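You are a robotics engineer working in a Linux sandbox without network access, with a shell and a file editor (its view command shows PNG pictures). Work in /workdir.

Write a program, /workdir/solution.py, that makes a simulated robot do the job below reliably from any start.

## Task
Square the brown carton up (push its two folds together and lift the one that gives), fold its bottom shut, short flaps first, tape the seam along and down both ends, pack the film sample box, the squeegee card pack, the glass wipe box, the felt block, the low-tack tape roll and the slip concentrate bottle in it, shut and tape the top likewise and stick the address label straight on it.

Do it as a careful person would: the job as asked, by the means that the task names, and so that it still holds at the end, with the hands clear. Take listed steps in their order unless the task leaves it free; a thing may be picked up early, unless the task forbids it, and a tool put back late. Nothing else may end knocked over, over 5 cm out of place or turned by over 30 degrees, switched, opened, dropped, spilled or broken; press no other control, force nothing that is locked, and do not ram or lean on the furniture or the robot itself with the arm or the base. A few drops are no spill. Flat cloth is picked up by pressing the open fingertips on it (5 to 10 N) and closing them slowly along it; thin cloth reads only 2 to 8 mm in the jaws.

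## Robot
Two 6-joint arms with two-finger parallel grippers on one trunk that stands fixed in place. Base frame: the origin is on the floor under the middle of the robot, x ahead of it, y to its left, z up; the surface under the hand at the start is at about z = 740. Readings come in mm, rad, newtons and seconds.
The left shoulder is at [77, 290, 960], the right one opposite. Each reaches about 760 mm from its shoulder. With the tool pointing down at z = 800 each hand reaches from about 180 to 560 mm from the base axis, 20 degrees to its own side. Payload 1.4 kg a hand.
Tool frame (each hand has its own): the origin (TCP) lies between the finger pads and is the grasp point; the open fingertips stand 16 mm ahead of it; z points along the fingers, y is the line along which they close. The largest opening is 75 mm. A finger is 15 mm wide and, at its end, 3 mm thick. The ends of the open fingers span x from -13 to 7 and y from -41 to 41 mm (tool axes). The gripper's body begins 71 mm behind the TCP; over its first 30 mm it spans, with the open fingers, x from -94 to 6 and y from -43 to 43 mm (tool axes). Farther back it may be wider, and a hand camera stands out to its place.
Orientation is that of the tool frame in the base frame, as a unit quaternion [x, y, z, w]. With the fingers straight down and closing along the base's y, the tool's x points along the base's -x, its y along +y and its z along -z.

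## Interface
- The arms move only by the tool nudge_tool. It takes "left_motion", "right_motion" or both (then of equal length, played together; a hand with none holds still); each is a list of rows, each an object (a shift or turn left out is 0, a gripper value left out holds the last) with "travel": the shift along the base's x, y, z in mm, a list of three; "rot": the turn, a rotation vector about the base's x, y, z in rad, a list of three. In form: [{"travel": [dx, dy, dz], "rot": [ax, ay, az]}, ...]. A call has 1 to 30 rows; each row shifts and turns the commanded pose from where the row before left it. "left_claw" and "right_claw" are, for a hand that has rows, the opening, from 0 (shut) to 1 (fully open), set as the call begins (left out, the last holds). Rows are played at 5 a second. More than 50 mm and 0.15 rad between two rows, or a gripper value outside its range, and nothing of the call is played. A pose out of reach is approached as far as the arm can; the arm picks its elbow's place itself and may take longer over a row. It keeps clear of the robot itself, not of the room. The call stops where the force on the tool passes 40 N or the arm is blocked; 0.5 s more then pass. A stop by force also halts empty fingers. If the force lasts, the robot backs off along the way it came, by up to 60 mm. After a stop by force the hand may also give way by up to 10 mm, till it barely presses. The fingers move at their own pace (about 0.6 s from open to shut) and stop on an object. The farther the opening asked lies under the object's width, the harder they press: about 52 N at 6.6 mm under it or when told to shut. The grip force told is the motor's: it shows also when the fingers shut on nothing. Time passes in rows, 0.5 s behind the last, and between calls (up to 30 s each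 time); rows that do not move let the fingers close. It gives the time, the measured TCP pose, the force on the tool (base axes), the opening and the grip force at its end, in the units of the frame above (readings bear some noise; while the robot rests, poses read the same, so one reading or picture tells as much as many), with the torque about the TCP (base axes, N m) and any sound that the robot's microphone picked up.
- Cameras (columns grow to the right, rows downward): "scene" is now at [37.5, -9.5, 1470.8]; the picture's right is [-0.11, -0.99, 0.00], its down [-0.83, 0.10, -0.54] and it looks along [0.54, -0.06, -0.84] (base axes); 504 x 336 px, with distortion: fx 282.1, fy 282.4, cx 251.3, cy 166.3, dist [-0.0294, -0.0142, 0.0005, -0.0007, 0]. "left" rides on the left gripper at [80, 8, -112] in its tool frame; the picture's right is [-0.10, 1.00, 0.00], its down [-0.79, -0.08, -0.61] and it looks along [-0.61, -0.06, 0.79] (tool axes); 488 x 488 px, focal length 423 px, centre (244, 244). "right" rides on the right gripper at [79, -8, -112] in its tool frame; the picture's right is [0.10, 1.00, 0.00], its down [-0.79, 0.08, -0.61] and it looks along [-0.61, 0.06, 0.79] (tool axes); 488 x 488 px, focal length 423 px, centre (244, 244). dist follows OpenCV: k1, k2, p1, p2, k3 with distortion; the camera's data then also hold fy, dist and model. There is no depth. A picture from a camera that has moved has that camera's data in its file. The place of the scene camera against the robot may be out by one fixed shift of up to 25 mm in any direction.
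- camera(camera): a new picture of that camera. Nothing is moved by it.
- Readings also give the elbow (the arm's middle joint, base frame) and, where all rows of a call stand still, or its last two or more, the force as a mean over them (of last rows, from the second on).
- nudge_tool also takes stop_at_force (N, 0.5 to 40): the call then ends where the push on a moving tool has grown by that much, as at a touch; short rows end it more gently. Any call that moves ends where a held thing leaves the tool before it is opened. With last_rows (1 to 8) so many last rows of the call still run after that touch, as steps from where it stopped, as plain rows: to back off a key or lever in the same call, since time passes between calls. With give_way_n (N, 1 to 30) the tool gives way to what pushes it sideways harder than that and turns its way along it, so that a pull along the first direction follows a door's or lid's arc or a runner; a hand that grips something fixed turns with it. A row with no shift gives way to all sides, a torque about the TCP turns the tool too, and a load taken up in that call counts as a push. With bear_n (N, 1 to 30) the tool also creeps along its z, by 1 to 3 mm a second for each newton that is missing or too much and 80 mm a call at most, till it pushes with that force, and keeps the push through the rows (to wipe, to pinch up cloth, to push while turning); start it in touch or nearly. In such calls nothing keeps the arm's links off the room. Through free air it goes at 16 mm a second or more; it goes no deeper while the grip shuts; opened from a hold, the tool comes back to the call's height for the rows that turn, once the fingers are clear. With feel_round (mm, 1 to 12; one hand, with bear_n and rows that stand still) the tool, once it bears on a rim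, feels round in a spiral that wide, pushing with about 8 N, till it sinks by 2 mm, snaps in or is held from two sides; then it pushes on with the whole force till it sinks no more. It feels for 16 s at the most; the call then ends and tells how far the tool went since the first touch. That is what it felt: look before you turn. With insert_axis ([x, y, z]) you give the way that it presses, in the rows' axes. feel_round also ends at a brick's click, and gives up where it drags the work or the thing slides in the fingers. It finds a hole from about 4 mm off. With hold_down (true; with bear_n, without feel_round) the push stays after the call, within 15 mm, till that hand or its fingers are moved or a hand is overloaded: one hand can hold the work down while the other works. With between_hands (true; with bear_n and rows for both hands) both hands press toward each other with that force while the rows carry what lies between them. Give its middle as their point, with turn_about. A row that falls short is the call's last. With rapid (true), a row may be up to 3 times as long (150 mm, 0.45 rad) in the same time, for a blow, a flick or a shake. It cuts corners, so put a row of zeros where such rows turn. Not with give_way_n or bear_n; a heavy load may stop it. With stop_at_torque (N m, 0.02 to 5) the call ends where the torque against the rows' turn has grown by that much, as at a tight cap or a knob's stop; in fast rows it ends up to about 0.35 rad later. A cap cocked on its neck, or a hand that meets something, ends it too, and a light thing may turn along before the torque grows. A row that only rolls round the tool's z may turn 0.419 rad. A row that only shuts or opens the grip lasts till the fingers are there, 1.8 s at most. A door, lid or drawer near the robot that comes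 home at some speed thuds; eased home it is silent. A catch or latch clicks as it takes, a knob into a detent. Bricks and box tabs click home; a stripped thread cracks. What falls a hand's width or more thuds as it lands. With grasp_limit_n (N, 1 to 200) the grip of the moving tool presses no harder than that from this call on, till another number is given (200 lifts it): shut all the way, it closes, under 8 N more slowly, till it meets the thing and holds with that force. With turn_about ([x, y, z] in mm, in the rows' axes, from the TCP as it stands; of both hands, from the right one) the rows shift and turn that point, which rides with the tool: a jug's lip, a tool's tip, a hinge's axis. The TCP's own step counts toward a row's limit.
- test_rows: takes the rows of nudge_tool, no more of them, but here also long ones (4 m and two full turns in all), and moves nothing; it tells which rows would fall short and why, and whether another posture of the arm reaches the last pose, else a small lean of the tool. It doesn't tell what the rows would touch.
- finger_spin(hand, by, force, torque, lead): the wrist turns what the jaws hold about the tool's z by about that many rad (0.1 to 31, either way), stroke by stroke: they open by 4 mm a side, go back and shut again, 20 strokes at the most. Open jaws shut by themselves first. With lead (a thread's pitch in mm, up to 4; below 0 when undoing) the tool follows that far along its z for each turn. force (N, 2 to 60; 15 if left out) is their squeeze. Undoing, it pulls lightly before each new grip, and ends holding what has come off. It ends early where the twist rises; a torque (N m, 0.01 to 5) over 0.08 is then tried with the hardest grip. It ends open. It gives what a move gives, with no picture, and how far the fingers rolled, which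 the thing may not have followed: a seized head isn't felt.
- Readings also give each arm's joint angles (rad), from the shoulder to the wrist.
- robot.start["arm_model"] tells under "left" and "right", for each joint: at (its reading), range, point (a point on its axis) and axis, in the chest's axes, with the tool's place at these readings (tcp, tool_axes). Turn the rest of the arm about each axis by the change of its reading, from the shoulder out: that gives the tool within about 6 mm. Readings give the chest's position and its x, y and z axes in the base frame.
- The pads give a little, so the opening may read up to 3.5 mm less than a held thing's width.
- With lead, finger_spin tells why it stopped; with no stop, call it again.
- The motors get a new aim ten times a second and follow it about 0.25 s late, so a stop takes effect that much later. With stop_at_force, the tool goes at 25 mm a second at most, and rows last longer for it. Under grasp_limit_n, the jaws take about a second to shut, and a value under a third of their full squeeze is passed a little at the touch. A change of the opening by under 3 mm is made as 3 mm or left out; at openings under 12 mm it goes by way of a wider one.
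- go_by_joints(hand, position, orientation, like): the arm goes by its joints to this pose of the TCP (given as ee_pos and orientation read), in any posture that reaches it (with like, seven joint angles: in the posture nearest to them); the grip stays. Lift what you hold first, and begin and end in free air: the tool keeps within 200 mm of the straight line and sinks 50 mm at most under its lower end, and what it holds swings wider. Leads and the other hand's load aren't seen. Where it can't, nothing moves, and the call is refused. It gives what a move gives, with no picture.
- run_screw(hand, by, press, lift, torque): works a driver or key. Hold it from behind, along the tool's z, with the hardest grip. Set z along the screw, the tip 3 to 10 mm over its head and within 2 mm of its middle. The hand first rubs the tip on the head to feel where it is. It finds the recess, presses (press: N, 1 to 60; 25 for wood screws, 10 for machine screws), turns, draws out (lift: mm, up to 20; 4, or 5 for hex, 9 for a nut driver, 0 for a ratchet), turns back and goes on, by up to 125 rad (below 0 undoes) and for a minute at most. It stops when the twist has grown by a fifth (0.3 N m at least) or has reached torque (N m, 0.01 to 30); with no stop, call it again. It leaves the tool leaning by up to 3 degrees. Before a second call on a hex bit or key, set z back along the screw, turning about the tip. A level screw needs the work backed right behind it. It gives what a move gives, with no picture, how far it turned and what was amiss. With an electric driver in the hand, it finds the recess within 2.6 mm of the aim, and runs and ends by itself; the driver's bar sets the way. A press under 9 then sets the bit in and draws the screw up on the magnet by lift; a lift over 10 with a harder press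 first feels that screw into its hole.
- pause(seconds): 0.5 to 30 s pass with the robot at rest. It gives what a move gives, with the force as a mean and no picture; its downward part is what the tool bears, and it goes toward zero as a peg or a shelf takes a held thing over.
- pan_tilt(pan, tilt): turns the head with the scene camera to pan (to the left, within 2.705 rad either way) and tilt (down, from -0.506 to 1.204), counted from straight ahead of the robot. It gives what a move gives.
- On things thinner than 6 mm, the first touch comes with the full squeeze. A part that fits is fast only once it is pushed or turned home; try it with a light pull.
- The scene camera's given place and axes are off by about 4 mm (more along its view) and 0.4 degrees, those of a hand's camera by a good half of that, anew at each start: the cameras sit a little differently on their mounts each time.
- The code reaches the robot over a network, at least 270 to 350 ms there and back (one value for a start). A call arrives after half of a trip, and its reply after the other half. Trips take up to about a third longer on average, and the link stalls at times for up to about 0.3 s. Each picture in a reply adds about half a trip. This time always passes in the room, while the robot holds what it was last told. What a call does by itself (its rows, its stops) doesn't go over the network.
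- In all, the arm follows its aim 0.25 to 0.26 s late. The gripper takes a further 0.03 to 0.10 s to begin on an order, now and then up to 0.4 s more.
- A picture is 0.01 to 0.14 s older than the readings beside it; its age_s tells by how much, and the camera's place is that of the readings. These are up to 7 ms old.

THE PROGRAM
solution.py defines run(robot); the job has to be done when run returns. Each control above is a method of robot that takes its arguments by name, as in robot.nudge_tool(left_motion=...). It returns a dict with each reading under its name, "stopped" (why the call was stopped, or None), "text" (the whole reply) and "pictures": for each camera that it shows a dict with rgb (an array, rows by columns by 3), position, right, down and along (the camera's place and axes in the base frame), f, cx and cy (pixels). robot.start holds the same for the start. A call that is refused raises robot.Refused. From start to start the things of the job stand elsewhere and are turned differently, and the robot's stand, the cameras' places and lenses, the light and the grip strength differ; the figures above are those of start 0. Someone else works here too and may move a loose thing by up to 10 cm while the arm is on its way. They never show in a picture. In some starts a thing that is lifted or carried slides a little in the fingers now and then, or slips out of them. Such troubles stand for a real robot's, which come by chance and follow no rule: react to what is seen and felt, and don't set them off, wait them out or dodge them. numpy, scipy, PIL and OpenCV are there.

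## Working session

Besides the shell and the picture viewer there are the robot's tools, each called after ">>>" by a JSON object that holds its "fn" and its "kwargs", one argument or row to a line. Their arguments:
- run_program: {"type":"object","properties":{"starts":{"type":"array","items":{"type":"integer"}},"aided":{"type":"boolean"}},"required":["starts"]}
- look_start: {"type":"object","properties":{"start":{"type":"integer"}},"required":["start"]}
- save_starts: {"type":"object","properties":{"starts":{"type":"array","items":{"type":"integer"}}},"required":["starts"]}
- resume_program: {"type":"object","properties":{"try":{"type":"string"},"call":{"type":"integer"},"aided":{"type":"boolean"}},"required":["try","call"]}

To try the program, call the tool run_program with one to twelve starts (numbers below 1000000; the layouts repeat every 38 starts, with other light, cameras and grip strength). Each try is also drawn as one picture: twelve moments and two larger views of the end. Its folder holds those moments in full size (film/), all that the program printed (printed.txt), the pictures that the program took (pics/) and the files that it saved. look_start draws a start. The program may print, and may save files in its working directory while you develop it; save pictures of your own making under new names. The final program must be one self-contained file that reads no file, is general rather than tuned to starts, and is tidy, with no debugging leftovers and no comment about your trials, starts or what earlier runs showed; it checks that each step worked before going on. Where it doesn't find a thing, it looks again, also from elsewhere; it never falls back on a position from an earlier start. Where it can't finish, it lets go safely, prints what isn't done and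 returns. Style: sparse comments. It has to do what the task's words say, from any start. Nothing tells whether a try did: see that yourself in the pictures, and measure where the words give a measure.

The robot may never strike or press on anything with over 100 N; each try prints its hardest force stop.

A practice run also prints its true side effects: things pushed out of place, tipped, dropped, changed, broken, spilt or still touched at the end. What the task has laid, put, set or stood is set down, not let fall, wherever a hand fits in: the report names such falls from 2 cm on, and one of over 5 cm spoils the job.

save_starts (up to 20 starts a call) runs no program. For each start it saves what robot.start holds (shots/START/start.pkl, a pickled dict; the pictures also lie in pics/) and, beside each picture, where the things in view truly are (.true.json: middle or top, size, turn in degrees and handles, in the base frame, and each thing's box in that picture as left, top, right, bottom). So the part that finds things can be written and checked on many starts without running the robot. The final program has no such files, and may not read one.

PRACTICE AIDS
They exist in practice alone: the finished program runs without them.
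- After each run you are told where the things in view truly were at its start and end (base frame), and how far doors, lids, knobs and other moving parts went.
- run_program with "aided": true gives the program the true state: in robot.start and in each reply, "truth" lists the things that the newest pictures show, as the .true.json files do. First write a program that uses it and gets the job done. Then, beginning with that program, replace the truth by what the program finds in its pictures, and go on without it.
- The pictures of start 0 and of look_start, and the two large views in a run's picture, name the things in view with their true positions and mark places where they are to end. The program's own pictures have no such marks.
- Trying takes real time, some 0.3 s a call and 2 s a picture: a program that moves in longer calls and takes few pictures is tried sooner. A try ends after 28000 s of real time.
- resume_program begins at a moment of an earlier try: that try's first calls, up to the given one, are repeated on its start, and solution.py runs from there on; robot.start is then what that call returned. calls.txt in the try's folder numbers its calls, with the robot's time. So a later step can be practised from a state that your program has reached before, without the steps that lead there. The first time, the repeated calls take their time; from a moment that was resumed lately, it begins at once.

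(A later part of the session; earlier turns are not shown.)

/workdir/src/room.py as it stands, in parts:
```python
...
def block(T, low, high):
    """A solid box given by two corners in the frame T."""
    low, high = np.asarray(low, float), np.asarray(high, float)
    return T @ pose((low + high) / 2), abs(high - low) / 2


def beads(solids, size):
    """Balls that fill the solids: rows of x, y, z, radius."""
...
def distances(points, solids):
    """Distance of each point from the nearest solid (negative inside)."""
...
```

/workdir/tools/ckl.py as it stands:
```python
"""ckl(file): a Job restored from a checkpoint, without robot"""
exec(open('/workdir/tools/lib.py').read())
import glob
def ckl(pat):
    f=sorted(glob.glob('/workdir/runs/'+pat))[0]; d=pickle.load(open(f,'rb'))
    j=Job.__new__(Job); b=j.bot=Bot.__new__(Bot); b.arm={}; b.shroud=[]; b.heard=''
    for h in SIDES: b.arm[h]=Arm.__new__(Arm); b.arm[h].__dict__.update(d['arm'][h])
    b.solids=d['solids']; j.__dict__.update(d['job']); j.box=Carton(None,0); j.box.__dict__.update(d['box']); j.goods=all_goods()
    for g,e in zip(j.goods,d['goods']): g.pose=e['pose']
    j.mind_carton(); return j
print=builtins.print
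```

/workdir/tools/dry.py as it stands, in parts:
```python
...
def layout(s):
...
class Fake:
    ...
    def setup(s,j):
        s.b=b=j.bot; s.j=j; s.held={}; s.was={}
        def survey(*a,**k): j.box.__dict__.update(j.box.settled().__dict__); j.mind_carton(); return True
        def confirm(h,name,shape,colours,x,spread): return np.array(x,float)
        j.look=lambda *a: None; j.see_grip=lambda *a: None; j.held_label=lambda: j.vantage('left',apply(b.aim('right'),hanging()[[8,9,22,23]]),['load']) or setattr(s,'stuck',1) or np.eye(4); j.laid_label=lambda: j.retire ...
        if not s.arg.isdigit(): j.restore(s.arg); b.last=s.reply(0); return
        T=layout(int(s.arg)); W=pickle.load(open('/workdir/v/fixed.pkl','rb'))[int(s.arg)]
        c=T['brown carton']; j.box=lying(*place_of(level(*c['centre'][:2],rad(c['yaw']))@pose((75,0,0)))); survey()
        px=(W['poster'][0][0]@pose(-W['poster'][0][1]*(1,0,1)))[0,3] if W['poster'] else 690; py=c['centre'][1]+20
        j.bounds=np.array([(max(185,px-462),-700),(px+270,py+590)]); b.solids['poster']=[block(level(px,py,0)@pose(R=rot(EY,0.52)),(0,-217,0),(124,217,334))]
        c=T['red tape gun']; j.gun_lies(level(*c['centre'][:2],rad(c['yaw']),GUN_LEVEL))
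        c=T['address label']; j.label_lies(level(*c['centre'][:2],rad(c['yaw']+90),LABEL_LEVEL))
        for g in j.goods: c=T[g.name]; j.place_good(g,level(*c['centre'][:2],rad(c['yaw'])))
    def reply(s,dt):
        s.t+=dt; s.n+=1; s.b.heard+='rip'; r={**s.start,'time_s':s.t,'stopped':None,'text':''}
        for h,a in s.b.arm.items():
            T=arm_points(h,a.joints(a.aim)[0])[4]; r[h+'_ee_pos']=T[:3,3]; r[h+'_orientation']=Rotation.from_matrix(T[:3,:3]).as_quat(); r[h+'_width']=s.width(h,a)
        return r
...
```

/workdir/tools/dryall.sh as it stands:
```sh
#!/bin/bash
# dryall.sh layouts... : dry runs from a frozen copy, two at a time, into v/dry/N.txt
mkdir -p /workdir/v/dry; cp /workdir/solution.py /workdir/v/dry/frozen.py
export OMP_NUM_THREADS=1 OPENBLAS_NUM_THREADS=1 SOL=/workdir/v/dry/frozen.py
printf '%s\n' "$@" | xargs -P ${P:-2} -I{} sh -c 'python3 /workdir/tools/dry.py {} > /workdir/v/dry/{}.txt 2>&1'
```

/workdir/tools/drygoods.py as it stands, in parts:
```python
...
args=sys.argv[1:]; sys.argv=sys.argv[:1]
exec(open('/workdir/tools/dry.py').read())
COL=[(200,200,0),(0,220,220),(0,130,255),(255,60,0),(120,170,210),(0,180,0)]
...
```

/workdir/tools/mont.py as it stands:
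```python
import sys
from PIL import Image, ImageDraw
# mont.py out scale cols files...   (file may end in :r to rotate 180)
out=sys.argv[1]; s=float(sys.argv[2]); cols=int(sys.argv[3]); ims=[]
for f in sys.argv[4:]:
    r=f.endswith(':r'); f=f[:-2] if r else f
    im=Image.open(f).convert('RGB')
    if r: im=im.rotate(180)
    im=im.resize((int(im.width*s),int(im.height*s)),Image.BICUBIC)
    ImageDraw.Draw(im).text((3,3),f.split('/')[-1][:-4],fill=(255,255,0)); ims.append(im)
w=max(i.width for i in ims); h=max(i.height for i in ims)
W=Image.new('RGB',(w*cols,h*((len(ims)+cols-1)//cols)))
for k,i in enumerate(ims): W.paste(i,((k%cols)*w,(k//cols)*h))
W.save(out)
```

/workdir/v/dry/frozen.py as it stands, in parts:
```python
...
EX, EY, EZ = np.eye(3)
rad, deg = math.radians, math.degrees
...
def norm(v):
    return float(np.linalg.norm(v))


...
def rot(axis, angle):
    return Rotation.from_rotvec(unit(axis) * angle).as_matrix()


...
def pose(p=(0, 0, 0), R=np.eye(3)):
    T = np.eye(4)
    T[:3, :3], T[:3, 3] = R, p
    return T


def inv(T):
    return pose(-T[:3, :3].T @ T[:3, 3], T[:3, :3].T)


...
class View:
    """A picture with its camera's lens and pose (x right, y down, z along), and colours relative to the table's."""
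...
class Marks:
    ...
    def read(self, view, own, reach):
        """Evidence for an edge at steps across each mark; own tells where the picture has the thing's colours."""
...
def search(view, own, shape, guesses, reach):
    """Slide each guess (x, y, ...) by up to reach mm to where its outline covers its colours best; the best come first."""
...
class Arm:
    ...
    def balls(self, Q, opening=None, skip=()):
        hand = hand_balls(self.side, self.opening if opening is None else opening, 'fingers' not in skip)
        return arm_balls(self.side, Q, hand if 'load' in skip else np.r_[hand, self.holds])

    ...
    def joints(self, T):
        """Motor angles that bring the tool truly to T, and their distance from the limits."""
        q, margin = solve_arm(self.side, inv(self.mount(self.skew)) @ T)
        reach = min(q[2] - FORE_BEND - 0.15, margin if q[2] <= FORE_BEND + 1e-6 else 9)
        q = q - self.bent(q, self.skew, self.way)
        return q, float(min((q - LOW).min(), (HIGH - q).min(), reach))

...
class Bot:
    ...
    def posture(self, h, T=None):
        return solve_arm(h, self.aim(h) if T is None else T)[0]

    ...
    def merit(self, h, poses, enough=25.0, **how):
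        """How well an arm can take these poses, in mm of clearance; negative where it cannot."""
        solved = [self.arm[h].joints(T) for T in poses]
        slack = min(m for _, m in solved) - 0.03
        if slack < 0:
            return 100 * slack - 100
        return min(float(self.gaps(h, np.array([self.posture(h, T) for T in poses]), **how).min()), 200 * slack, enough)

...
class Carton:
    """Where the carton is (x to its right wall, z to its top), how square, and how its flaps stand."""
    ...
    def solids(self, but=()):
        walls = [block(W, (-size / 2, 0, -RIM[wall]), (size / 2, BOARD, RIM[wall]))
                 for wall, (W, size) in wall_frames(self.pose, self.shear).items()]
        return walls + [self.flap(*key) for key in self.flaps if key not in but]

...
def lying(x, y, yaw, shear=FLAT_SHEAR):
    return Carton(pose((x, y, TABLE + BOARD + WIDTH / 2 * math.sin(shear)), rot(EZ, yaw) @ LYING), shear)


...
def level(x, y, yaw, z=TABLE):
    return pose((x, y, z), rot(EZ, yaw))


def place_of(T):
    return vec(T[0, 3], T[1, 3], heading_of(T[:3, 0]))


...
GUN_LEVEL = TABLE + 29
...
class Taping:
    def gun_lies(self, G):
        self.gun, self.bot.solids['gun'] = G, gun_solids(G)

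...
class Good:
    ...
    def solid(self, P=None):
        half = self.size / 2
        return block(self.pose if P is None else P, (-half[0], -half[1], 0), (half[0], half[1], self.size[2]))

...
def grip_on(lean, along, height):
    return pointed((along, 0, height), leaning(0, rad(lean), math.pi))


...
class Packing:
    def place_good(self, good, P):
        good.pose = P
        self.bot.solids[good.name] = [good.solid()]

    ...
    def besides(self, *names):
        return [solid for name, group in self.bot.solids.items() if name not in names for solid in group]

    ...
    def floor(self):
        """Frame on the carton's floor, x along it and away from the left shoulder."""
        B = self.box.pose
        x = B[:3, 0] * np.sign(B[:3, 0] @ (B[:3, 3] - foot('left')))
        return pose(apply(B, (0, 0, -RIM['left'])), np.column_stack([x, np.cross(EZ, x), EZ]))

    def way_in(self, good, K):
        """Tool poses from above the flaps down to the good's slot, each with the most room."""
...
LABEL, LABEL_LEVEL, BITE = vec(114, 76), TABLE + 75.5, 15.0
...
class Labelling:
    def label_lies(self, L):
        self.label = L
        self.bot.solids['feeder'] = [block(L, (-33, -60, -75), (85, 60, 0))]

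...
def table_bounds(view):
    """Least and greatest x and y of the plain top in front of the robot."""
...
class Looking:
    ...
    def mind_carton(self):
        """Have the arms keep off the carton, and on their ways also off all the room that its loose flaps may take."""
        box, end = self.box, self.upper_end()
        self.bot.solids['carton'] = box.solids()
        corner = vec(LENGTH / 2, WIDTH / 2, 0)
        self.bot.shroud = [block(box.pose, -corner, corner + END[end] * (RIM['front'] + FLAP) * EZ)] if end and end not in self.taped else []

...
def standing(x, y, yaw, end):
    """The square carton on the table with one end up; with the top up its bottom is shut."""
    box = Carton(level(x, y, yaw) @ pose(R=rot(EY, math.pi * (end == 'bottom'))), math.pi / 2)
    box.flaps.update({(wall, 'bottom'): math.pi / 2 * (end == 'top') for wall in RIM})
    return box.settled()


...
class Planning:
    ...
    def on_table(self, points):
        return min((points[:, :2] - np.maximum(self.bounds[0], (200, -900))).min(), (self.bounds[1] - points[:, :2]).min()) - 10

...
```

```bash
cd /workdir; ls runs/07[0-7]*/ck_*look-round.pkl runs/06[0-9]*/ck_*look-round.pkl 2>/dev/null | sed 's/.*runs.//; s/\/ck.*//' | tr '\n' ' '; sed -n '/^def table_bounds/,/^def /p' src/find.py; sed -n '/^class Looking/,/def sight_flat/p' src/sight.py | head -30;  sed -n '/def vantage/,$p' src/sight.py; cat src/room.py | sed -n '/^class /,$p' | head -60
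```

```text
061_start15 069_start38 069_start40 070_start38 070_start41 070_start42 070_start43 070_start44 070_start45 071_start38 071_start42 071_start43 071_start45 071_start46 071_start47 075_start48 075_start49 075_start50 075_start51 075_start52 075_start53 077_start54 077_start55 077_start56 077_start57 077_start59 077_start71 def table_bounds(view):
    """Least and greatest x and y of the plain top in front of the robot."""
    x, y = np.arange(150, 1100, 4.0), np.arange(-800, 801, 4.0)
    pixels = view.project(np.stack(np.meshgrid(x, y, [TABLE], indexing='ij'), -1)[:, :, 0])
    strange = (sample(view.saturation, pixels) > 0.18) | (abs(np.log(sample(view.light, pixels))) > 0.55)
    seen = sample(view.open, pixels) * view.inside(pixels) + 1e-6
    rows = np.average(strange[:, abs(y) < 480], 1, seen[:, abs(y) < 480]) > 0.8
    near, far = x[rows & (x < 400)].max(initial=185), x[rows & (x > 600)].min(initial=1100)
    columns = np.average(strange[(x > near) & (x < far)], 0, seen[(x > near) & (x < far)]) > 0.88
    return np.array([(near, y[columns & (y < -350)].max(initial=-700)), (far, y[columns & (y > 350)].min(initial=700))])


def over_table(view, bounds, z=TABLE):
class Looking:
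    def look(self, name, skip=()):
        """A new view, from where its camera truly is and with the robot's own parts left out."""
        b = self.bot
        reply = b.robot.camera(camera=name)
        b.last = {**b.last, **reply}
        view = View(reply['pictures'][name])
        view.given = view.pose
        if name in SIDES:
            view.pose = b.at(name) @ inv(b.reading(name)) @ view.given @ small(b.arm[name].skew[16:])
            view.open *= 1 - view.paint([apply(b.at(name), cloud) for cloud in finger_clouds(b.width(name))], 7)
        else:
            view.pose = scene_pose(view.given, self.scene_error)
        for h in SIDES:
            if h != name:
                centres, radii = b.arm[h].balls(b.posture(h, b.at(h)), skip=skip)
                view.hide_balls(centres[0], radii + 12)
        if self.bounds is not None:
            view.worktop = over_table(view, self.bounds)
        self.saw(name, view) #DEV
        return view

    def sight_flat(self, name, reach):
    def vantage(self, h, points, skip=(), distance=340.0):
        """A view of some points from above, taken with a hand's camera past the other arm and the carton."""
        b, target = self.bot, np.mean(points, 0)
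        centres, radii = b.arm[OTHER[h]].balls(b.posture(OTHER[h]), skip=skip)

        def options():
            for k, R in enumerate(Rotation.random(4000, np.random.default_rng(0)).as_matrix()):
                T = peering(h, target, R, distance)
                eye = apply(T, camera_mount(h)[:3, 3])
                steep = (eye - target)[2] / distance
                if steep > 0.55 and solve_arm(h, T)[1] > 0.15:
                    rays = np.linspace(points, [eye] * len(points), 20)[3:].reshape(-1, 3)
                    sight = min((np.linalg.norm(rays[:, None] - centres, axis=-1) - radii).min(), distances(rays, b.solids['carton']).min())
                    room = b.merit(h, [T], 45) - 25
                    yield min(room, sight, 15) + 15 * steep if room > 0 else -100, k, T
        b.travel(**{h: self.choose(options(), 'look from close by', -30)[-1]})
        return self.look(h, skip)

    def mind_carton(self):
        """Have the arms keep off the carton, and on their ways also off all the room that its loose flaps may take."""
        box, end = self.box, self.upper_end()
        self.bot.solids['carton'] = box.solids()
        corner = vec(LENGTH / 2, WIDTH / 2, 0)
        self.bot.shroud = [block(box.pose, -corner, corner + END[end] * (RIM['front'] + FLAP) * EZ)] if end and end not in self.taped else []

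    def inspect(self):
        """With the arms out of the way, find the carton and how its upper flaps stand."""
        self.retire()
        self.resurvey([self.box], True)

    def resurvey(self, guesses, flaps=False):
        """Find the carton after a step that may have left it in one of several ways, the likeliest first."""
        self.box.__dict__.update(guesses[0].__dict__)
        if not self.survey(flaps, 30, guesses):
            self.retire()
            if not self.survey(flaps, 100, guesses) and not self.survey(flaps, 60, self.attitudes()):
                raise Trouble('lost sight of the carton')

    def attitudes(self):
        """Guesses at how an opened carton may rest where the most brown is, with its top as nearly as before as may be."""
        box, view = self.box, self.look('scene')
        solid = cv2.morphologyEx(brown(view) * over_table(view, self.bounds, TABLE + 60), cv2.MORPH_OPEN, np.ones((7, 7)))
        guesses = [box]
        for blob in blobs(solid, 1500)[:1]:
            for yaw, tip in itertools.product(np.radians(range(0, 180, 36)), (np.eye(3), LYING)):
                ways = [rot(EZ, yaw + half) @ tip @ rot(EY, over) for half in (0, math.pi) for over in (0, math.pi)]
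                R = max(ways, key=lambda R: np.trace(R.T @ box.pose[:3, :3]) + 2 * R[:, 2] @ box.pose[:3, 2])
                guesses.append(box.moved(pose(view.on_level(blob, TABLE + 90).mean(0), R)).settled())
        return guesses

    def confirm(self, h, name, shape, colours, guess, spread):
        """Refine a thing's place with a hand's camera. If it isn't there, look for it elsewhere and give None."""
        view = self.look(h)
        own, blur = colours(view), max(1.0, zoom(view, np.concatenate(corners_of(shape(guess))).mean(0)))
        fits = [fit(view, own, shape, start, spread, (5 * blur, 2.5 * blur, blur)) for start in [guess] + search(view, own, shape, [guess], 50)]
        x, share, _ = max(fits, key=lambda f: f[1] + cover(view, own, shape(f[0])))
        self.confirmed(view, shape(x), share, cover(view, own, shape(x))) #DEV
        if share > 0.55 and cover(view, own, shape(x)) > 0.7:
            return x
        doubts = sum(norm(place - guess[:2]) < 7 for place in self.doubts)
        self.doubts.append(guess[:2])
        if doubts % 3 == 2:
            return guess
        if name in self.take_stock() or doubts:
            self.seek(name, guess[:2])
        return None

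    def take_stock(self):
        """With the arms out of the way, find everything that lies on the table; gives the names of the things not seen."""
        b = self.bot
        self.retire()
        view = self.look('scene')
        if self.box.shear < 2 * FLAT_SHEAR:
            self.find_flat()
            self.bounds = table_bounds(view)
        else:
            self.resurvey([self.box])
        b.solids['poster'] = spot_poster(view, self.bounds) or b.solids['poster']
        names = ['label'] * (not len(b.arm['right'].holds)) + ['gun'] * (not b.arm['right'].taken)
        return self.spot(view, names + [good.name for good in self.waiting() if good.name in b.solids or not b.arm['left'].taken])

    def spot(self, view, names):
        """Find loose things in a view; gives the names of those that it does not show."""
        b, found = self.bot, {}
        view.open *= 1 - view.paint(corners_of(self.box.prisms() + [cuboid(*solid) for solid in b.solids['poster']]), 1)
        if 'label' in names:
            found['label'] = spot_label(view, over_table(view, self.bounds, LABEL_LEVEL), LABEL_LEVEL)
            if found['label'] is not None:
                self.label_lies(found['label'])
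        if 'gun' in names:
            found['gun'] = spot_gun(view, over_table(view, self.bounds, GUN_LEVEL))
            if found['gun'] is not None:
                self.gun_lies(found['gun'])
        view.open *= 1 - view.paint([cuboid(*solid).corners() for solid in b.solids.get('gun', [])], 1)
        for good in self.goods:
            if good.name in names:
                found[good.name] = spot_good(view, good, over_table(view, self.bounds, TABLE + good.size[2] / 2))
                self.stocked(good, found[good.name], view) #DEV
                if found[good.name] is not None:
                    self.place_good(good, found[good.name])
        return [name for name in names if found[name] is None]

    def seek(self, name, near):
        """Look for a thing with the hands' cameras, all over the table if need be."""
        grid = [vec(self.bounds[0, 0] + x, y) for x in (110, 330) for y in range(-500, 501, 200)]
        for place in [near] + sorted(grid, key=lambda place: norm(place - near)):
            h = 'left' if place[1] > -60 else 'right'
            with contextlib.suppress(Trouble):
                self.retire()
                print('   seek', name, place) #DEV
                if not self.spot(self.vantage(h, [vec(*place, TABLE + 20)], distance=400), [name]):
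                    return
        raise Trouble('the %s is nowhere to be seen' % name)
```

View /workdir/runs/078_start60/film.png

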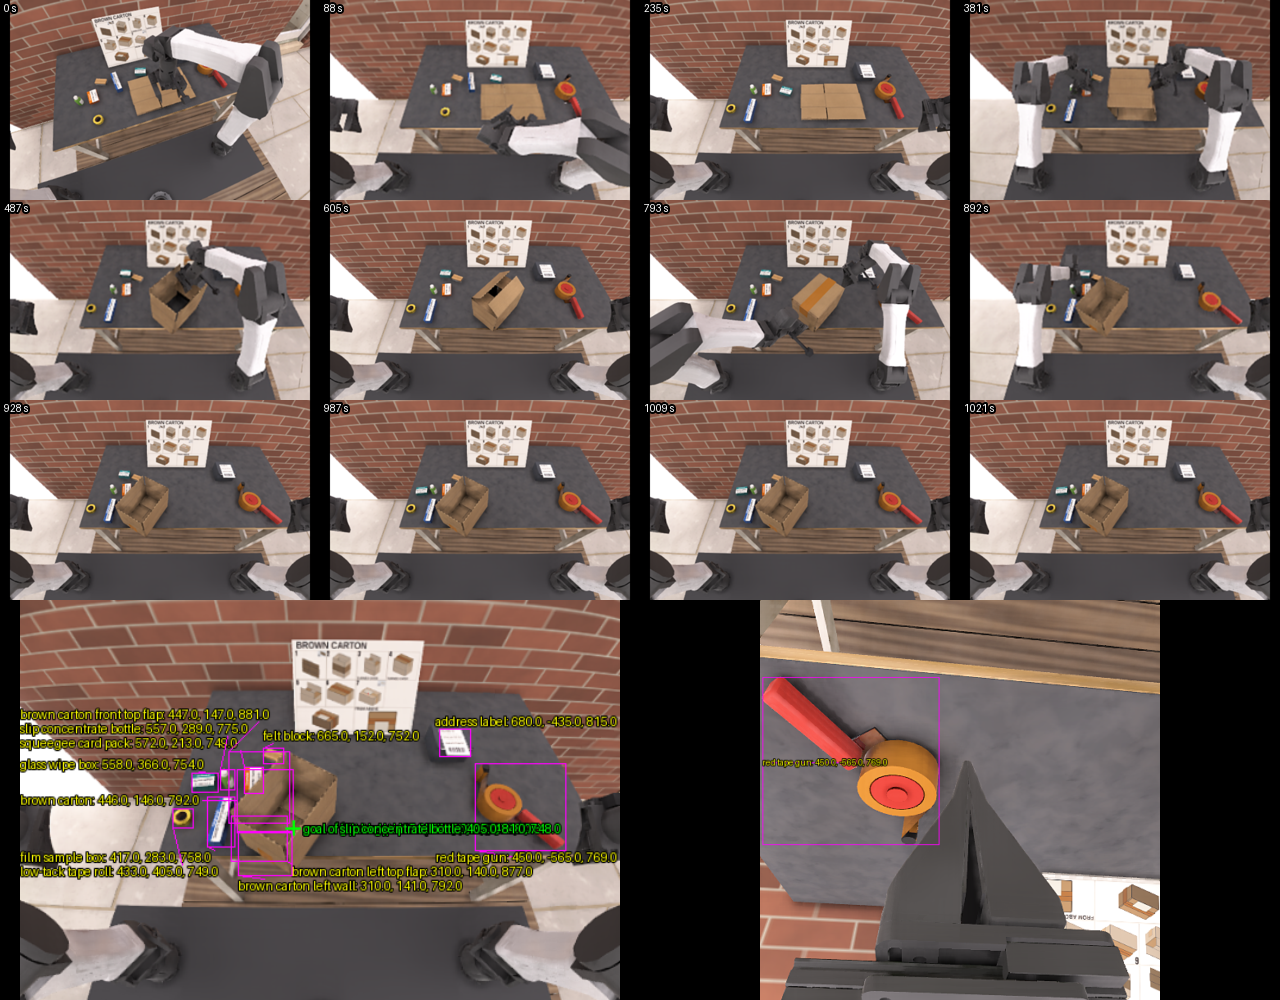

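```bash
cd /workdir; cat > /tmp/l.py <<'E'
import sys; sys.path.insert(0,'/workdir/tools')
from ckl import *
W=pickle.load(open('/workdir/v/fixed.pkl','rb'))
seen={}
for f in sorted(glob.glob('/workdir/runs/07*/ck_*look-round.pkl')):
    s=int(re.search(r'start(\d+)',f)[1])%38; seen[s]=f
for s,f in sorted(seen.items()):
    j=ckl(f[14:]); P,h=j.bot.solids['poster'][0]
    print(s,j.bounds.ravel().round(),'poster',P[:2,3].round(),'gun',place_of(j.gun)*(1,1,57.3),'label',j.label[:2,3].round(), 'box',j.box.pose[:2,3].round())
print(W[22].keys())
for s in range(38):
    st=pickle.load(open('/workdir/shots/%d/start.pkl'%s,'rb')); v=View(st['pictures']['scene'])
    print(s,table_bounds(v).ravel().round(),W[s]['poster'][0][0][:2,3].round() if W[s]['poster'] else None,end='; ')
E
python3 /tmp/l.py
```

```text
0 [ 278. -700.  990.  444.] poster [ 862. -125.] gun [ 473.3 -550.8    1.5] label [ 634. -440.] box [ 449. -194.]
3 [ 374. -700. 1094.  604.] poster [864. 116.] gun [ 558.7 -363.     6.8] label [ 788. -312.] box [491. -81.]
4 [ 274. -700.  990.  500.] poster [859. -72.] gun [ 469.6 -496.6    1.5] label [ 631. -386.] box [ 461. -171.]
5 [ 185. -700.  894.  500.] poster [762. -74.] gun [ 372.1 -498.8    1.7] label [ 534. -389.] box [ 349. -143.]
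6 [ 185. -700.  874.  552.] poster [732. -70.] gun [ 338.5 -373.1    0.6] label [ 538. -375.] box [349. -93.]
7 [ 185. -700.  882.  444.] poster [ 749. -130.] gun [ 356.9 -552.3    0.2] label [ 518. -443.] box [ 336. -197.]
8 [ 185. -700.  894.  504.] poster [775. -59.] gun [ 393.  -489.9  -14.9] label [ 639. -376.] box [ 396. -181.]
9 [ 266. -700.  986.  596.] poster [878. 122.] gun [ 470.8 -308.8    2.5] label [ 676. -315.] box [389. -60.]
10 [ 210. -700.  926.  544.] poster [834.  32.] gun [ 436.1 -489.5   -0.8] label [ 549. -327.] box [444. -77.]
11 [ 210. -700.  930.  500.] poster [834.  -7.] gun [ 403.3 -487.5    7.3] label [ 602. -422.] box [ 412. -119.]
12 [ 185. -700.  906.  552.] poster [784. -22.] gun [ 444.6 -489.8   -3.4] label [ 581. -320.] box [ 360. -101.]
13 [ 218. -700.  934.  600.] poster [830.  60.] gun [ 403.6 -418.2   -4. ] label [ 641. -293.] box [434. -67.]
14 [ 185. -700.  894.  504.] poster [755.  35.] gun [ 364.9 -504.7   16.5] label [ 592. -396.] box [ 364. -155.]
15 [ 266. -696.  982.  600.] poster [850.  32.] gun [ 463.7 -393.9    1.6] label [ 624. -283.] box [440. -38.]
16 [ 370. -700. 1086.  448.] poster [952. -83.] gun [ 672.7 -561.3   -0.6] label [ 726. -390.] box [ 483. -200.]
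17 [ 314. -656. 1034.  652.] poster [920.  94.] gun [ 501.1 -351.9   12.8] label [ 730. -217.] box [504.  59.]
18 [ 222. -700.  950.  604.] poster [818.  23.] gun [ 459.4 -398.2    0.2] label [ 569. -242.] box [407. -52.]
19 [ 274. -656.  990.  644.] poster [844. 116.] gun [ 452.1 -337.    -6.6] label [ 693. -258.] box [437.   9.]
21 [ 226. -700.  946.  500.] poster [812. -73.] gun [ 423.3 -496.3    1.4] label [ 585. -386.] box [ 432. -172.]
33 [ 222. -696.  938.  604.] poster [829.   5.] gun [ 449.5 -278.2  -20.8] label [ 665. -293.] box [484.  45.]
dict_keys(['bounds', 'poster'])
0 [ 278. -556. 1098.  560.] [869. -20.]; 1 [ 318. -700. 1050.  684.] [914. 116.]; 2 [ 282. -700. 1018.  568.] [867. 126.]; 3 [ 370. -700. 1082.  612.] [863. 281.]; 4 [ 266. -532. 1042.  492.] [856. -34.]; 5 [ 185. -524. 1090.  504.] [761.  44.]; 6 [ 185. -364. 1034.  600.] [ 734. -147.]; 7 [ 185. -700. 1100.  456.] [ 716. -119.]; 8 [ 185. -688. 1086.  504.] [752.   6.]; 9 [ 282. -352. 1074.  700.] [888. 141.]; 10 [ 230. -700. 1070.  584.] [849. 157.]; 11 [ 214. -500. 1066.  512.] [834.   7.]; 12 [ 185. -700.  894.  568.] [722. 148.]; 13 [ 202. -432.  978.  604.] [786.  84.]; 14 [ 185. -700.  742.  504.] [704. -27.]; 15 [ 250. -440. 1014.  700.] [833. 171.]; 16 [ 378. -700. 1100.  464.] [944.  21.]; 17 [ 310. -700. 1042.  672.] [906. 199.]; 18 [ 238. -436. 1042.  700.] [827. 142.]; 19 [ 282. -664. 1022.  700.] [858. 293.]; 20 [ 210. -700. 1014.  512.] [795. -85.]; 21 [ 222. -536.  742.  516.] [772. -68.]; 22 [ 330. -572. 1050.  444.] [897. -30.]; 23 [ 222. -352. 1002.  700.] [803. 216.]; 24 [ 202. -700.  930.  616.] [783. 184.]; 25 [ 334. -588. 1100.  700.] [951.  70.]; 26 [ 230. -700.  958.  684.] [809. 223.]; 27 [ 270. -448. 1100.  524.] [857. -15.]; 28 [ 206. -700.  942.  700.] [842. 173.];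 29 [ 278. -700. 1038.  532.] [820.  61.]; 30 [ 322. -504. 1098.  532.] [914.  50.]; 31 [ 185. -416. 1018.  640.] [743.  77.]; 32 [ 222. -680.  946.  628.] [836. 141.]; 33 [ 226. -700.  950.  700.] None; 34 [ 274. -700. 1038.  512.] [870.  98.]; 35 [ 234. -480. 1100.  544.] [800.  18.]; 36 [ 282. -700. 1030.  700.] [881. 241.]; 37 [ 226. -476. 1062.  552.] [831.  37.]; 
```

```bash
cd /workdir; pkill -f dry.py; pkill -f dryall; python3 - <<'E'
s=open('/workdir/tools/dry.py').read()
old=s[s.index("        T=layout(int(s.arg)); W="):s.index("    def reply(s,dt):")]
new='''        n=int(s.arg)%38; T=layout(n); real=[f for f in sorted(glob.glob('/workdir/runs/0[7-9]*/ck_*look-round.pkl')+glob.glob('/workdir/runs/1*/ck_*look-round.pkl')) if int(re.search(r'start(\\d+)',f)[1])%38==n]
        if real:
            d=pickle.load(open(real[-1],'rb')); j.bounds=d['job']['bounds']; b.solids['poster']=d['solids']['poster']; j.gun_lies(d['job']['gun']); j.label_lies(d['job']['label'])
            j.box=Carton(None,0); j.box.__dict__.update(d['box']); survey()
            for g,e in zip(j.goods,d['goods']): j.place_good(g,e['pose'])
        else:
            c=T['brown carton']; j.box=lying(*place_of(level(*c['centre'][:2],rad(c['yaw']))@pose((75,0,0)))); survey()
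            B=table_bounds(View(pickle.load(open('/workdir/shots/%d/start.pkl'%n,'rb'))['pictures']['scene'])); E=B[0,0]; L=min(650,(B[1,1]+8)//50*50)
            j.bounds=np.array([(E,-700),(E+715,L)]); b.solids['poster']=[block(level(E+465-20*(E<190),L-550,0)@pose(R=rot(EY,0.52)),(0,-217,0),(124,217,334))]
            j.gun_lies(level(E+200,L-1000,0,GUN_LEVEL))
            c=T['address label']; j.label_lies(level(*c['centre'][:2],rad(c['yaw']+90),LABEL_LEVEL))
            for g in j.goods: c=T[g.name]; j.place_good(g,level(*c['centre'][:2],rad(c['yaw'])))
        if int(s.arg)>=38:
            rng=np.random.default_rng(int(s.arg))
            for g in j.goods:
                for _ in range(200):
                    P=level(*(g.pose[:2,3]+rng.uniform(-70,70,2)),rng.uniform(-3.14,3.14)); pts=beads([g.solid(P)],15)[:,:3]
                    if distances(pts,j.besides(g.name)).min()>22 and j.on_table(pts)>5 and norm(P[:2,3]-(60,300))<760 and P[0,3]<j.bounds[0,0]+420: j.place_good(g,P); break
'''
s=s.replace(old,new)
open('/workdir/tools/dry.py','w').write(s)
E
sed -i 's/python3 \/workdir\/tools\/dry.py/python3 -u \/workdir\/tools\/dry.py/' tools/dryall.sh
cat tools/drygoods.py; cat tools/dgall.sh; sed -n '/def choose/,/^    def [a-z]*_/p' src/fold.py | head -60; sed -n '/^def hand_balls/,/^def /p' src/room.py
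```

```text
"""drygoods.py layouts: clearing + packing only; draws v/g_N.png"""
import sys,os
args=sys.argv[1:]; sys.argv=sys.argv[:1]
exec(open('/workdir/tools/dry.py').read())
COL=[(200,200,0),(0,220,220),(0,130,255),(255,60,0),(120,170,210),(0,180,0)]
def draw(j,title):
    im=np.full((330,540,3),255,np.uint8); k=0.38
    def px(p): return np.round(np.c_[270-k*np.asarray(p)[:,1],330-k*(np.asarray(p)[:,0]-50)]).astype(np.int32)
    def poly(pts,c,f=True):
        h=cv2.convexHull(px(pts)); cv2.fillConvexPoly(im,h,c) if f else cv2.polylines(im,[h],True,c)
    (a,b),(c,d)=j.bounds; poly([(a,b),(a,d),(c,b),(c,d)],(235,235,235))
    for z in getattr(j,'zone',[]): cv2.circle(im,tuple(px([z])[0].tolist()),int(k*z[3]),(200,215,230),-1)
    for n,g in j.bot.solids.items():
        for s in g:
            if n not in [x.name for x in j.goods]: poly(cuboid(*s).corners(),(90,90,90),False)
    for g,c in zip(j.goods,COL):
        if g.name not in j.done: poly(cuboid(*g.solid()).corners(),c)
    for r in (480,620): cv2.circle(im,tuple(px([(60,300)])[0].tolist()),int(k*r),(150,150,150))
    cv2.putText(im,title,(3,12),0,0.45,(0,0,200)); return im
for a in args:
    F=Fake(a); t=time.time(); j=DevJob(F); ims=[]; res='ok'
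    try:
        j.begin(); j.choose_spots(); j.zone=j.work_zone(); ims.append(draw(j,a+' start')); j.clear_table(); ims.append(draw(j,a+' cleared')); t1=F.t
        left=[g.name for g in j.goods if j.off_work([g.solid()])<0]
        if left: res='INZONE %s'%left
        j.done+=['look round']; j.box=standing(*j.pack_spot,'top'); j.taped={'bottom'}; j.mind_carton(); j.retire()
        for g in j.goods: j.pack(g); j.done.append(g.name)
    except Trouble as e: res='TROUBLE %s'%e
    ims.append(draw(j,a+' '+res)); ims+=[ims[-1]]*(3-len(ims)); cv2.imwrite('/workdir/v/g_%s.png'%a,np.hstack(ims))
    print('RESULT',a,res,'%d calls %.0f s cpu %.0f'%(F.n,F.t,time.time()-t))
#!/bin/bash
cd /workdir; cp solution.py /tmp/dg_sol.py; printf '%s\n' "$@" | SOL=/tmp/dg_sol.py xargs -P ${P:-2} -I{} sh -c 'python3 tools/drygoods.py {} > v/dg/{}.txt 2>&1'; for a in "$@"; do tail -1 v/dg/$a.txt | cut -c1-150; done
    def choose(self, options, what, least=0.0):
        """The best of (score, ...) options; one that was tried before yields to others that are nearly as good."""
        def name(option):
            return (what, *[a for a in option[1:] if isinstance(a, (int, str))])
        options = list(options)
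        best = max((o for o in options if o[0] >= least - 5 * min(self.attempt, 3)), key=lambda o: o[0] - 4 * self.tried[name(o)], default=None)
        if best is None:
            print('   best', max([o[0] for o in options], default=None)) #DEV
            raise Trouble('found no way to ' + what)
        self.tried[name(best)] += 1
        print('   choose', what, [round(float(a), 1) if isinstance(a, float) else a for a in best if isinstance(a, (int, float, str))]) #DEV
        return best[1:]

    def aside(self, h):
        return pose((210, SIGN[h] * 470, 1010), facing((0.25, 0, -1), -EX))

    def alone(self, h, T, **how):
        """Bring one hand to T with the other out of its way."""
        b, o = self.bot, OTHER[h]
        near = b.gaps(h, b.posture(h, T), skip=[*b.solids, 'table'])[0] < 90
        b.travel(**{h: T}, **({o: self.aside(o)} if near else {}), **how)

    def together(self, **how):
        try:
            self.bot.travel(**how)
        except Trouble:
            self.bot.travel(left=self.aside('left'))
            self.bot.travel(**how)

    def pinches(self, end, spot):
        """Ways to pinch the upper flap at one end of the lying carton and to stand it on or near a spot."""
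        b, box = self.bot, self.box
        wall = max(LONG, key=lambda w: box.crease(w, end)[2, 3])

        def pinch(tilt, slant, along, side):
            return box.crease(wall, end, -tilt) @ pose((along, BOARD / 2, 55), facing((math.sin(slant), 0, -math.cos(slant)), side * EX))

        def way(start, goal):
            inward = -(goal @ inv(box.pose) @ box.crease(wall, end))[:3, 1]
            A, B = shifted(start, 45 * EZ), shifted(goal, 30 * EZ + 25 * inward)
            return [shifted(blend(A, B, t), 45 * math.sin(math.pi * t) * EZ) for t in np.linspace(0, 1, 9)] + [shifted(goal, 12 * EZ + 18 * inward)]
        offsets = np.array([(0, 0, 0), (0, 0, -0.14), (-20, 0, 0), (15, -15, -0.14), (-45, -10, 0), (-70, -40, -0.1)])
        goals = [(0.25 * norm(d * (1, 1, 150)), standing(*(spot + d + (0, 0, half)), end)) for d in offsets for half in (0, math.pi)]
        goals = [(cost, goal.pose) for cost, goal in goals if norm(rotvec(goal.pose @ inv(box.pose))) < 2.1 and self.standing_room(goal, 75) > -20]
        for h, tilt, slant, along, side in itertools.product(SIDES, (15, 25), range(-60, 61, 15), (-40, 0, 40), (1, -1)):
            grip, held = pinch(rad(tilt), rad(slant), along, side), inv(box.pose) @ pinch(0, rad(slant), along, side)
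            ends = [(cost, goal) for cost, goal in goals if solve_arm(h, goal @ held)[1] > 0]
            if not ends or solve_arm(h, grip)[1] < 0:
                continue
            room = min(b.merit(h, [grip], skip=['carton', 'arm']), b.merit(h, [grip @ pose((0, 0, -55))], opening=60, skip=['arm']))
            for cost, goal in ends if room > 0 else []:
                path = [T @ held for T in way(grip @ inv(held), goal)]
                score = min(room, b.merit(h, path + [goal @ held @ pose((0, 0, -40))], skip=['carton', 'arm']))
                yield score - 0.1 * (tilt - 15) - 0.03 * abs(along) - cost, h, tilt, slant, along, grip, held, path, goal

    def stand_up(self, end, spot):
def hand_balls(side, opening, fingers=True):
    w, c = opening / 2, 8 * SIGN[side]
    balls = [(-44, 0, -135, 32), (-44, 0, -105, 33), (5, c, -122, 11), (30, c, -120, 11), (55, c, -118, 11), (86, c, -118, 19)]
    for s in (-1, 1):
        balls += [(x, 24 * s, -72, 25) for x in (-72, -44, -16)] + [(x, s * (w + 12), -52, 17) for x in (-72, -40, -8)]
        balls += [(-8, s * (w + 6), -27, 15), (-32, s * (w + 4), -31, 11), (-6, s * (w + 1), -6, 10), (0, s * w, 10, 6)] * fingers
    return np.array(balls, float)


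def arm_balls(side, Q, tool):
```

```bash
cd /workdir; export OMP_NUM_THREADS=1 OPENBLAS_NUM_THREADS=1; time tools/dgall.sh 22 27 25 60 54 65; python3 tools/mont.py v/a.png 1 1 v/g_22.png v/g_27.png v/g_60.png v/g_54.png
```

```text
RESULT 22 TROUBLE found no way to put the squeegee card pack down 96 calls 196 s cpu 34
RESULT 27 ok 130 calls 283 s cpu 29
RESULT 25 ok 115 calls 259 s cpu 32
RESULT 60 ok 153 calls 322 s cpu 41
RESULT 54 TROUBLE found no way to reach the film sample box 295 calls 481 s cpu 69
RESULT 65 ok 130 calls 284 s cpu 30
real	2m10.821s
user	3m55.374s
sys	0m0.327s
```

View /workdir/v/a.png

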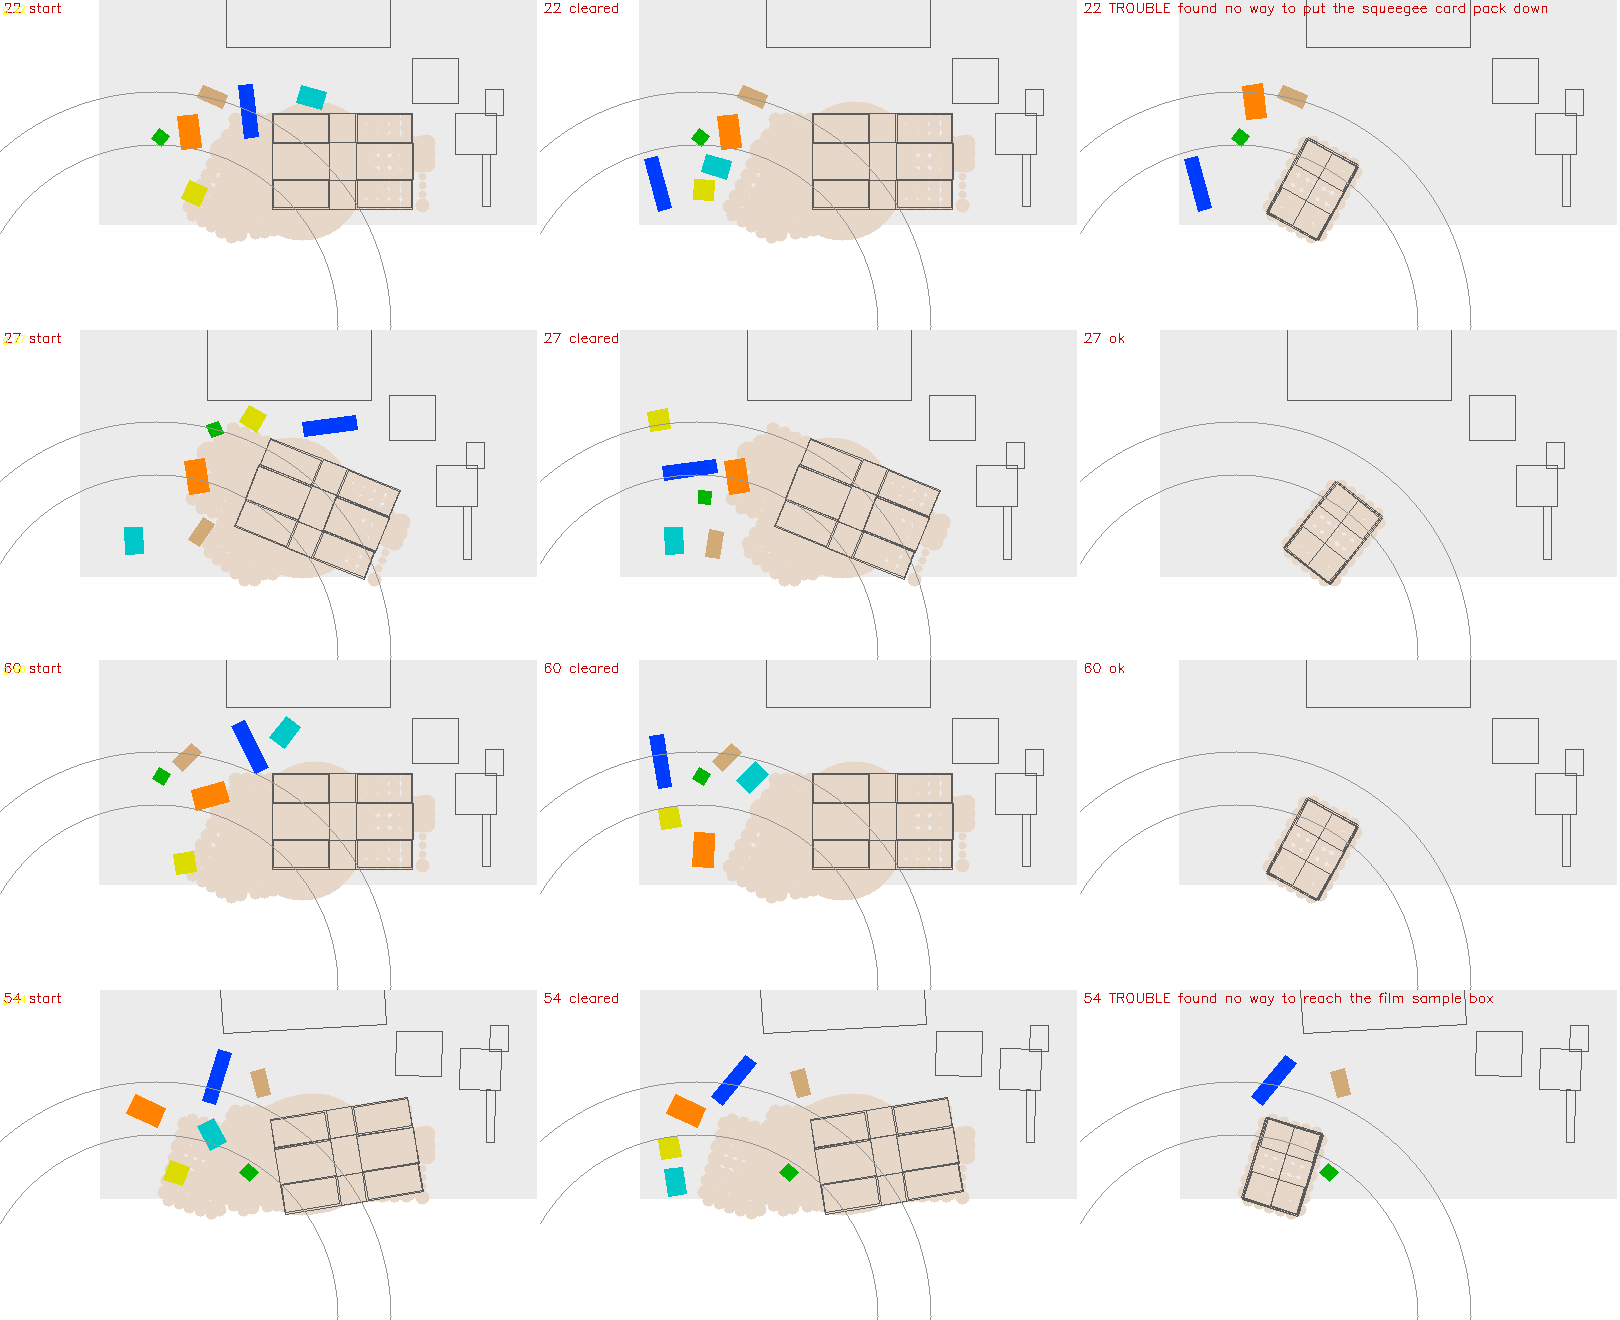

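```bash
cd /workdir; cat > /tmp/p.py <<'E'
import sys; sys.path.insert(0,'/workdir/tools')
from ckl import *
j=ckl('077_start54/ck_10*')
b=j.bot
for g in j.goods: b.solids.pop(g.name)
def test(g,skipgoods=True):
    grip=grip_on(*g.grip); b.arm['left'].holds=beads([g.solid(inv(grip))],18)
    K=j.floor(); path=j.way_in(g,K)
    sk=['arm']+[x.name for x in j.goods]*skipgoods
    m=[b.merit('left',[T],25,skip=sk+['load']*(not skipgoods),opening=g.size[1]+8) for T in path]
    sl=min(b.arm['left'].joints(T)[1] for T in path)
    return min(m[:-1]),m[-1],sl,deg(math.acos(-path[0][2,2]))
for r,off in ((413,0),(435,0),(450,0),(465,0),(480,0),(450,12),(450,-12)):
    br=rad(-28); j.box=standing(60+r*math.cos(br),300+r*math.sin(br),br+math.pi+rad(off),'top'); j.taped={'bottom'}; j.mind_carton()
    print(r,off,' | '.join('%.0f %.0f sl%.2f l%.0f'%test(g) for g in j.goods))
r=430; j.box=standing(60+r*math.cos(br),300+r*math.sin(br),br+math.pi,'top'); j.mind_carton(); K=j.floor()
for x in j.goods:
    j.place_good(x,K@pose(x.slot))
    out=[]
    for g in j.goods:
        if g is x: out.append('  -'); continue
        b.arm['left'].holds=beads([g.solid(inv(grip_on(*g.grip)))],18); path=j.way_in(g,K)
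        c,rad_=b.arm['left'].balls(np.array([b.posture('left',T) for T in path]),g.size[1]+8,['load'])
        out.append('%3.0f'%(distances(c,[x.solid()])-rad_).min())
    print('%-24s in box; hand gap for'%x.name,' '.join(out)); b.solids.pop(x.name)
E
python3 /tmp/p.py; cat src/turn.py | sed -n '/def move_box/,$p'
```

```text
413 0 -1 -2 sl0.68 l26 | -3 -3 sl0.77 l31 | -1 -2 sl0.21 l9 | -1 -1 sl0.15 l13 | -1 -1 sl0.21 l7 | 6 6 sl0.12 l6
435 0 -1 -2 sl0.64 l26 | -3 -3 sl0.73 l31 | -1 -2 sl0.23 l12 | -1 -1 sl0.14 l15 | -1 -1 sl0.12 l7 | 6 6 sl0.12 l9
450 0 -1 -2 sl0.60 l26 | -3 -3 sl0.70 l31 | -1 -2 sl0.15 l12 | -1 -1 sl0.15 l18 | -1 -1 sl0.14 l12 | 6 6 sl0.13 l12
465 0 -1 -2 sl0.55 l26 | -3 -3 sl0.65 l31 | -1 -2 sl0.17 l14 | -1 -1 sl0.13 l18 | -1 -1 sl0.09 l15 | 6 6 sl0.12 l15
480 0 -1 -2 sl0.47 l26 | -3 -3 sl0.55 l31 | -1 -2 sl0.16 l20 | -1 -1 sl0.13 l24 | -1 -1 sl0.06 l15 | 6 6 sl0.13 l15
450 12 -1 -2 sl0.57 l26 | -3 -3 sl0.74 l31 | -1 -2 sl0.13 l12 | -1 -1 sl0.17 l18 | -1 -1 sl0.12 l12 | 6 6 sl0.15 l12
450 -12 -1 -2 sl0.60 l26 | -3 -3 sl0.63 l31 | -1 -2 sl0.17 l12 | -1 -1 sl0.14 l18 | -1 -1 sl0.13 l12 | 6 6 sl0.12 l12
glass wipe box           in box; hand gap for   - -13  11  20  35  36
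low-tack tape roll       in box; hand gap for  -6   -  23  34  49  50
squeegee card pack       in box; hand gap for  21  18   -   5  28  27
film sample box          in box; hand gap for  -2  10 -12   -  11  11
felt block               in box; hand gap for  -8   5 -25  -5   -  -0
slip concentrate bottle  in box; hand gap for -14 -12 -14 -16 -15   -
    def move_box(self, goal):
        """Slide the standing carton to another place between two fingertips."""
        B = self.box.pose
        path = [blend(B, goal, t) for t in np.linspace(0, 1, 4)]
        step = abs((goal[:3, 3] - B[:3, 3]) @ B[:3, :3])
        ways = [(*self.clasps(path, spot, axis, 12), axis) for spot, axis in ((vec(0, 45, 0), EX), (vec(0, -45, 0), EX), (vec(0, 0, 0), EY))]
        tips, = self.choose([(score + 10 * (step @ axis) / (norm(step) + 1), tips) for score, tips, axis in ways], 'move the carton', -6)
        self.lead(path, tips, 7.0, 40)
```

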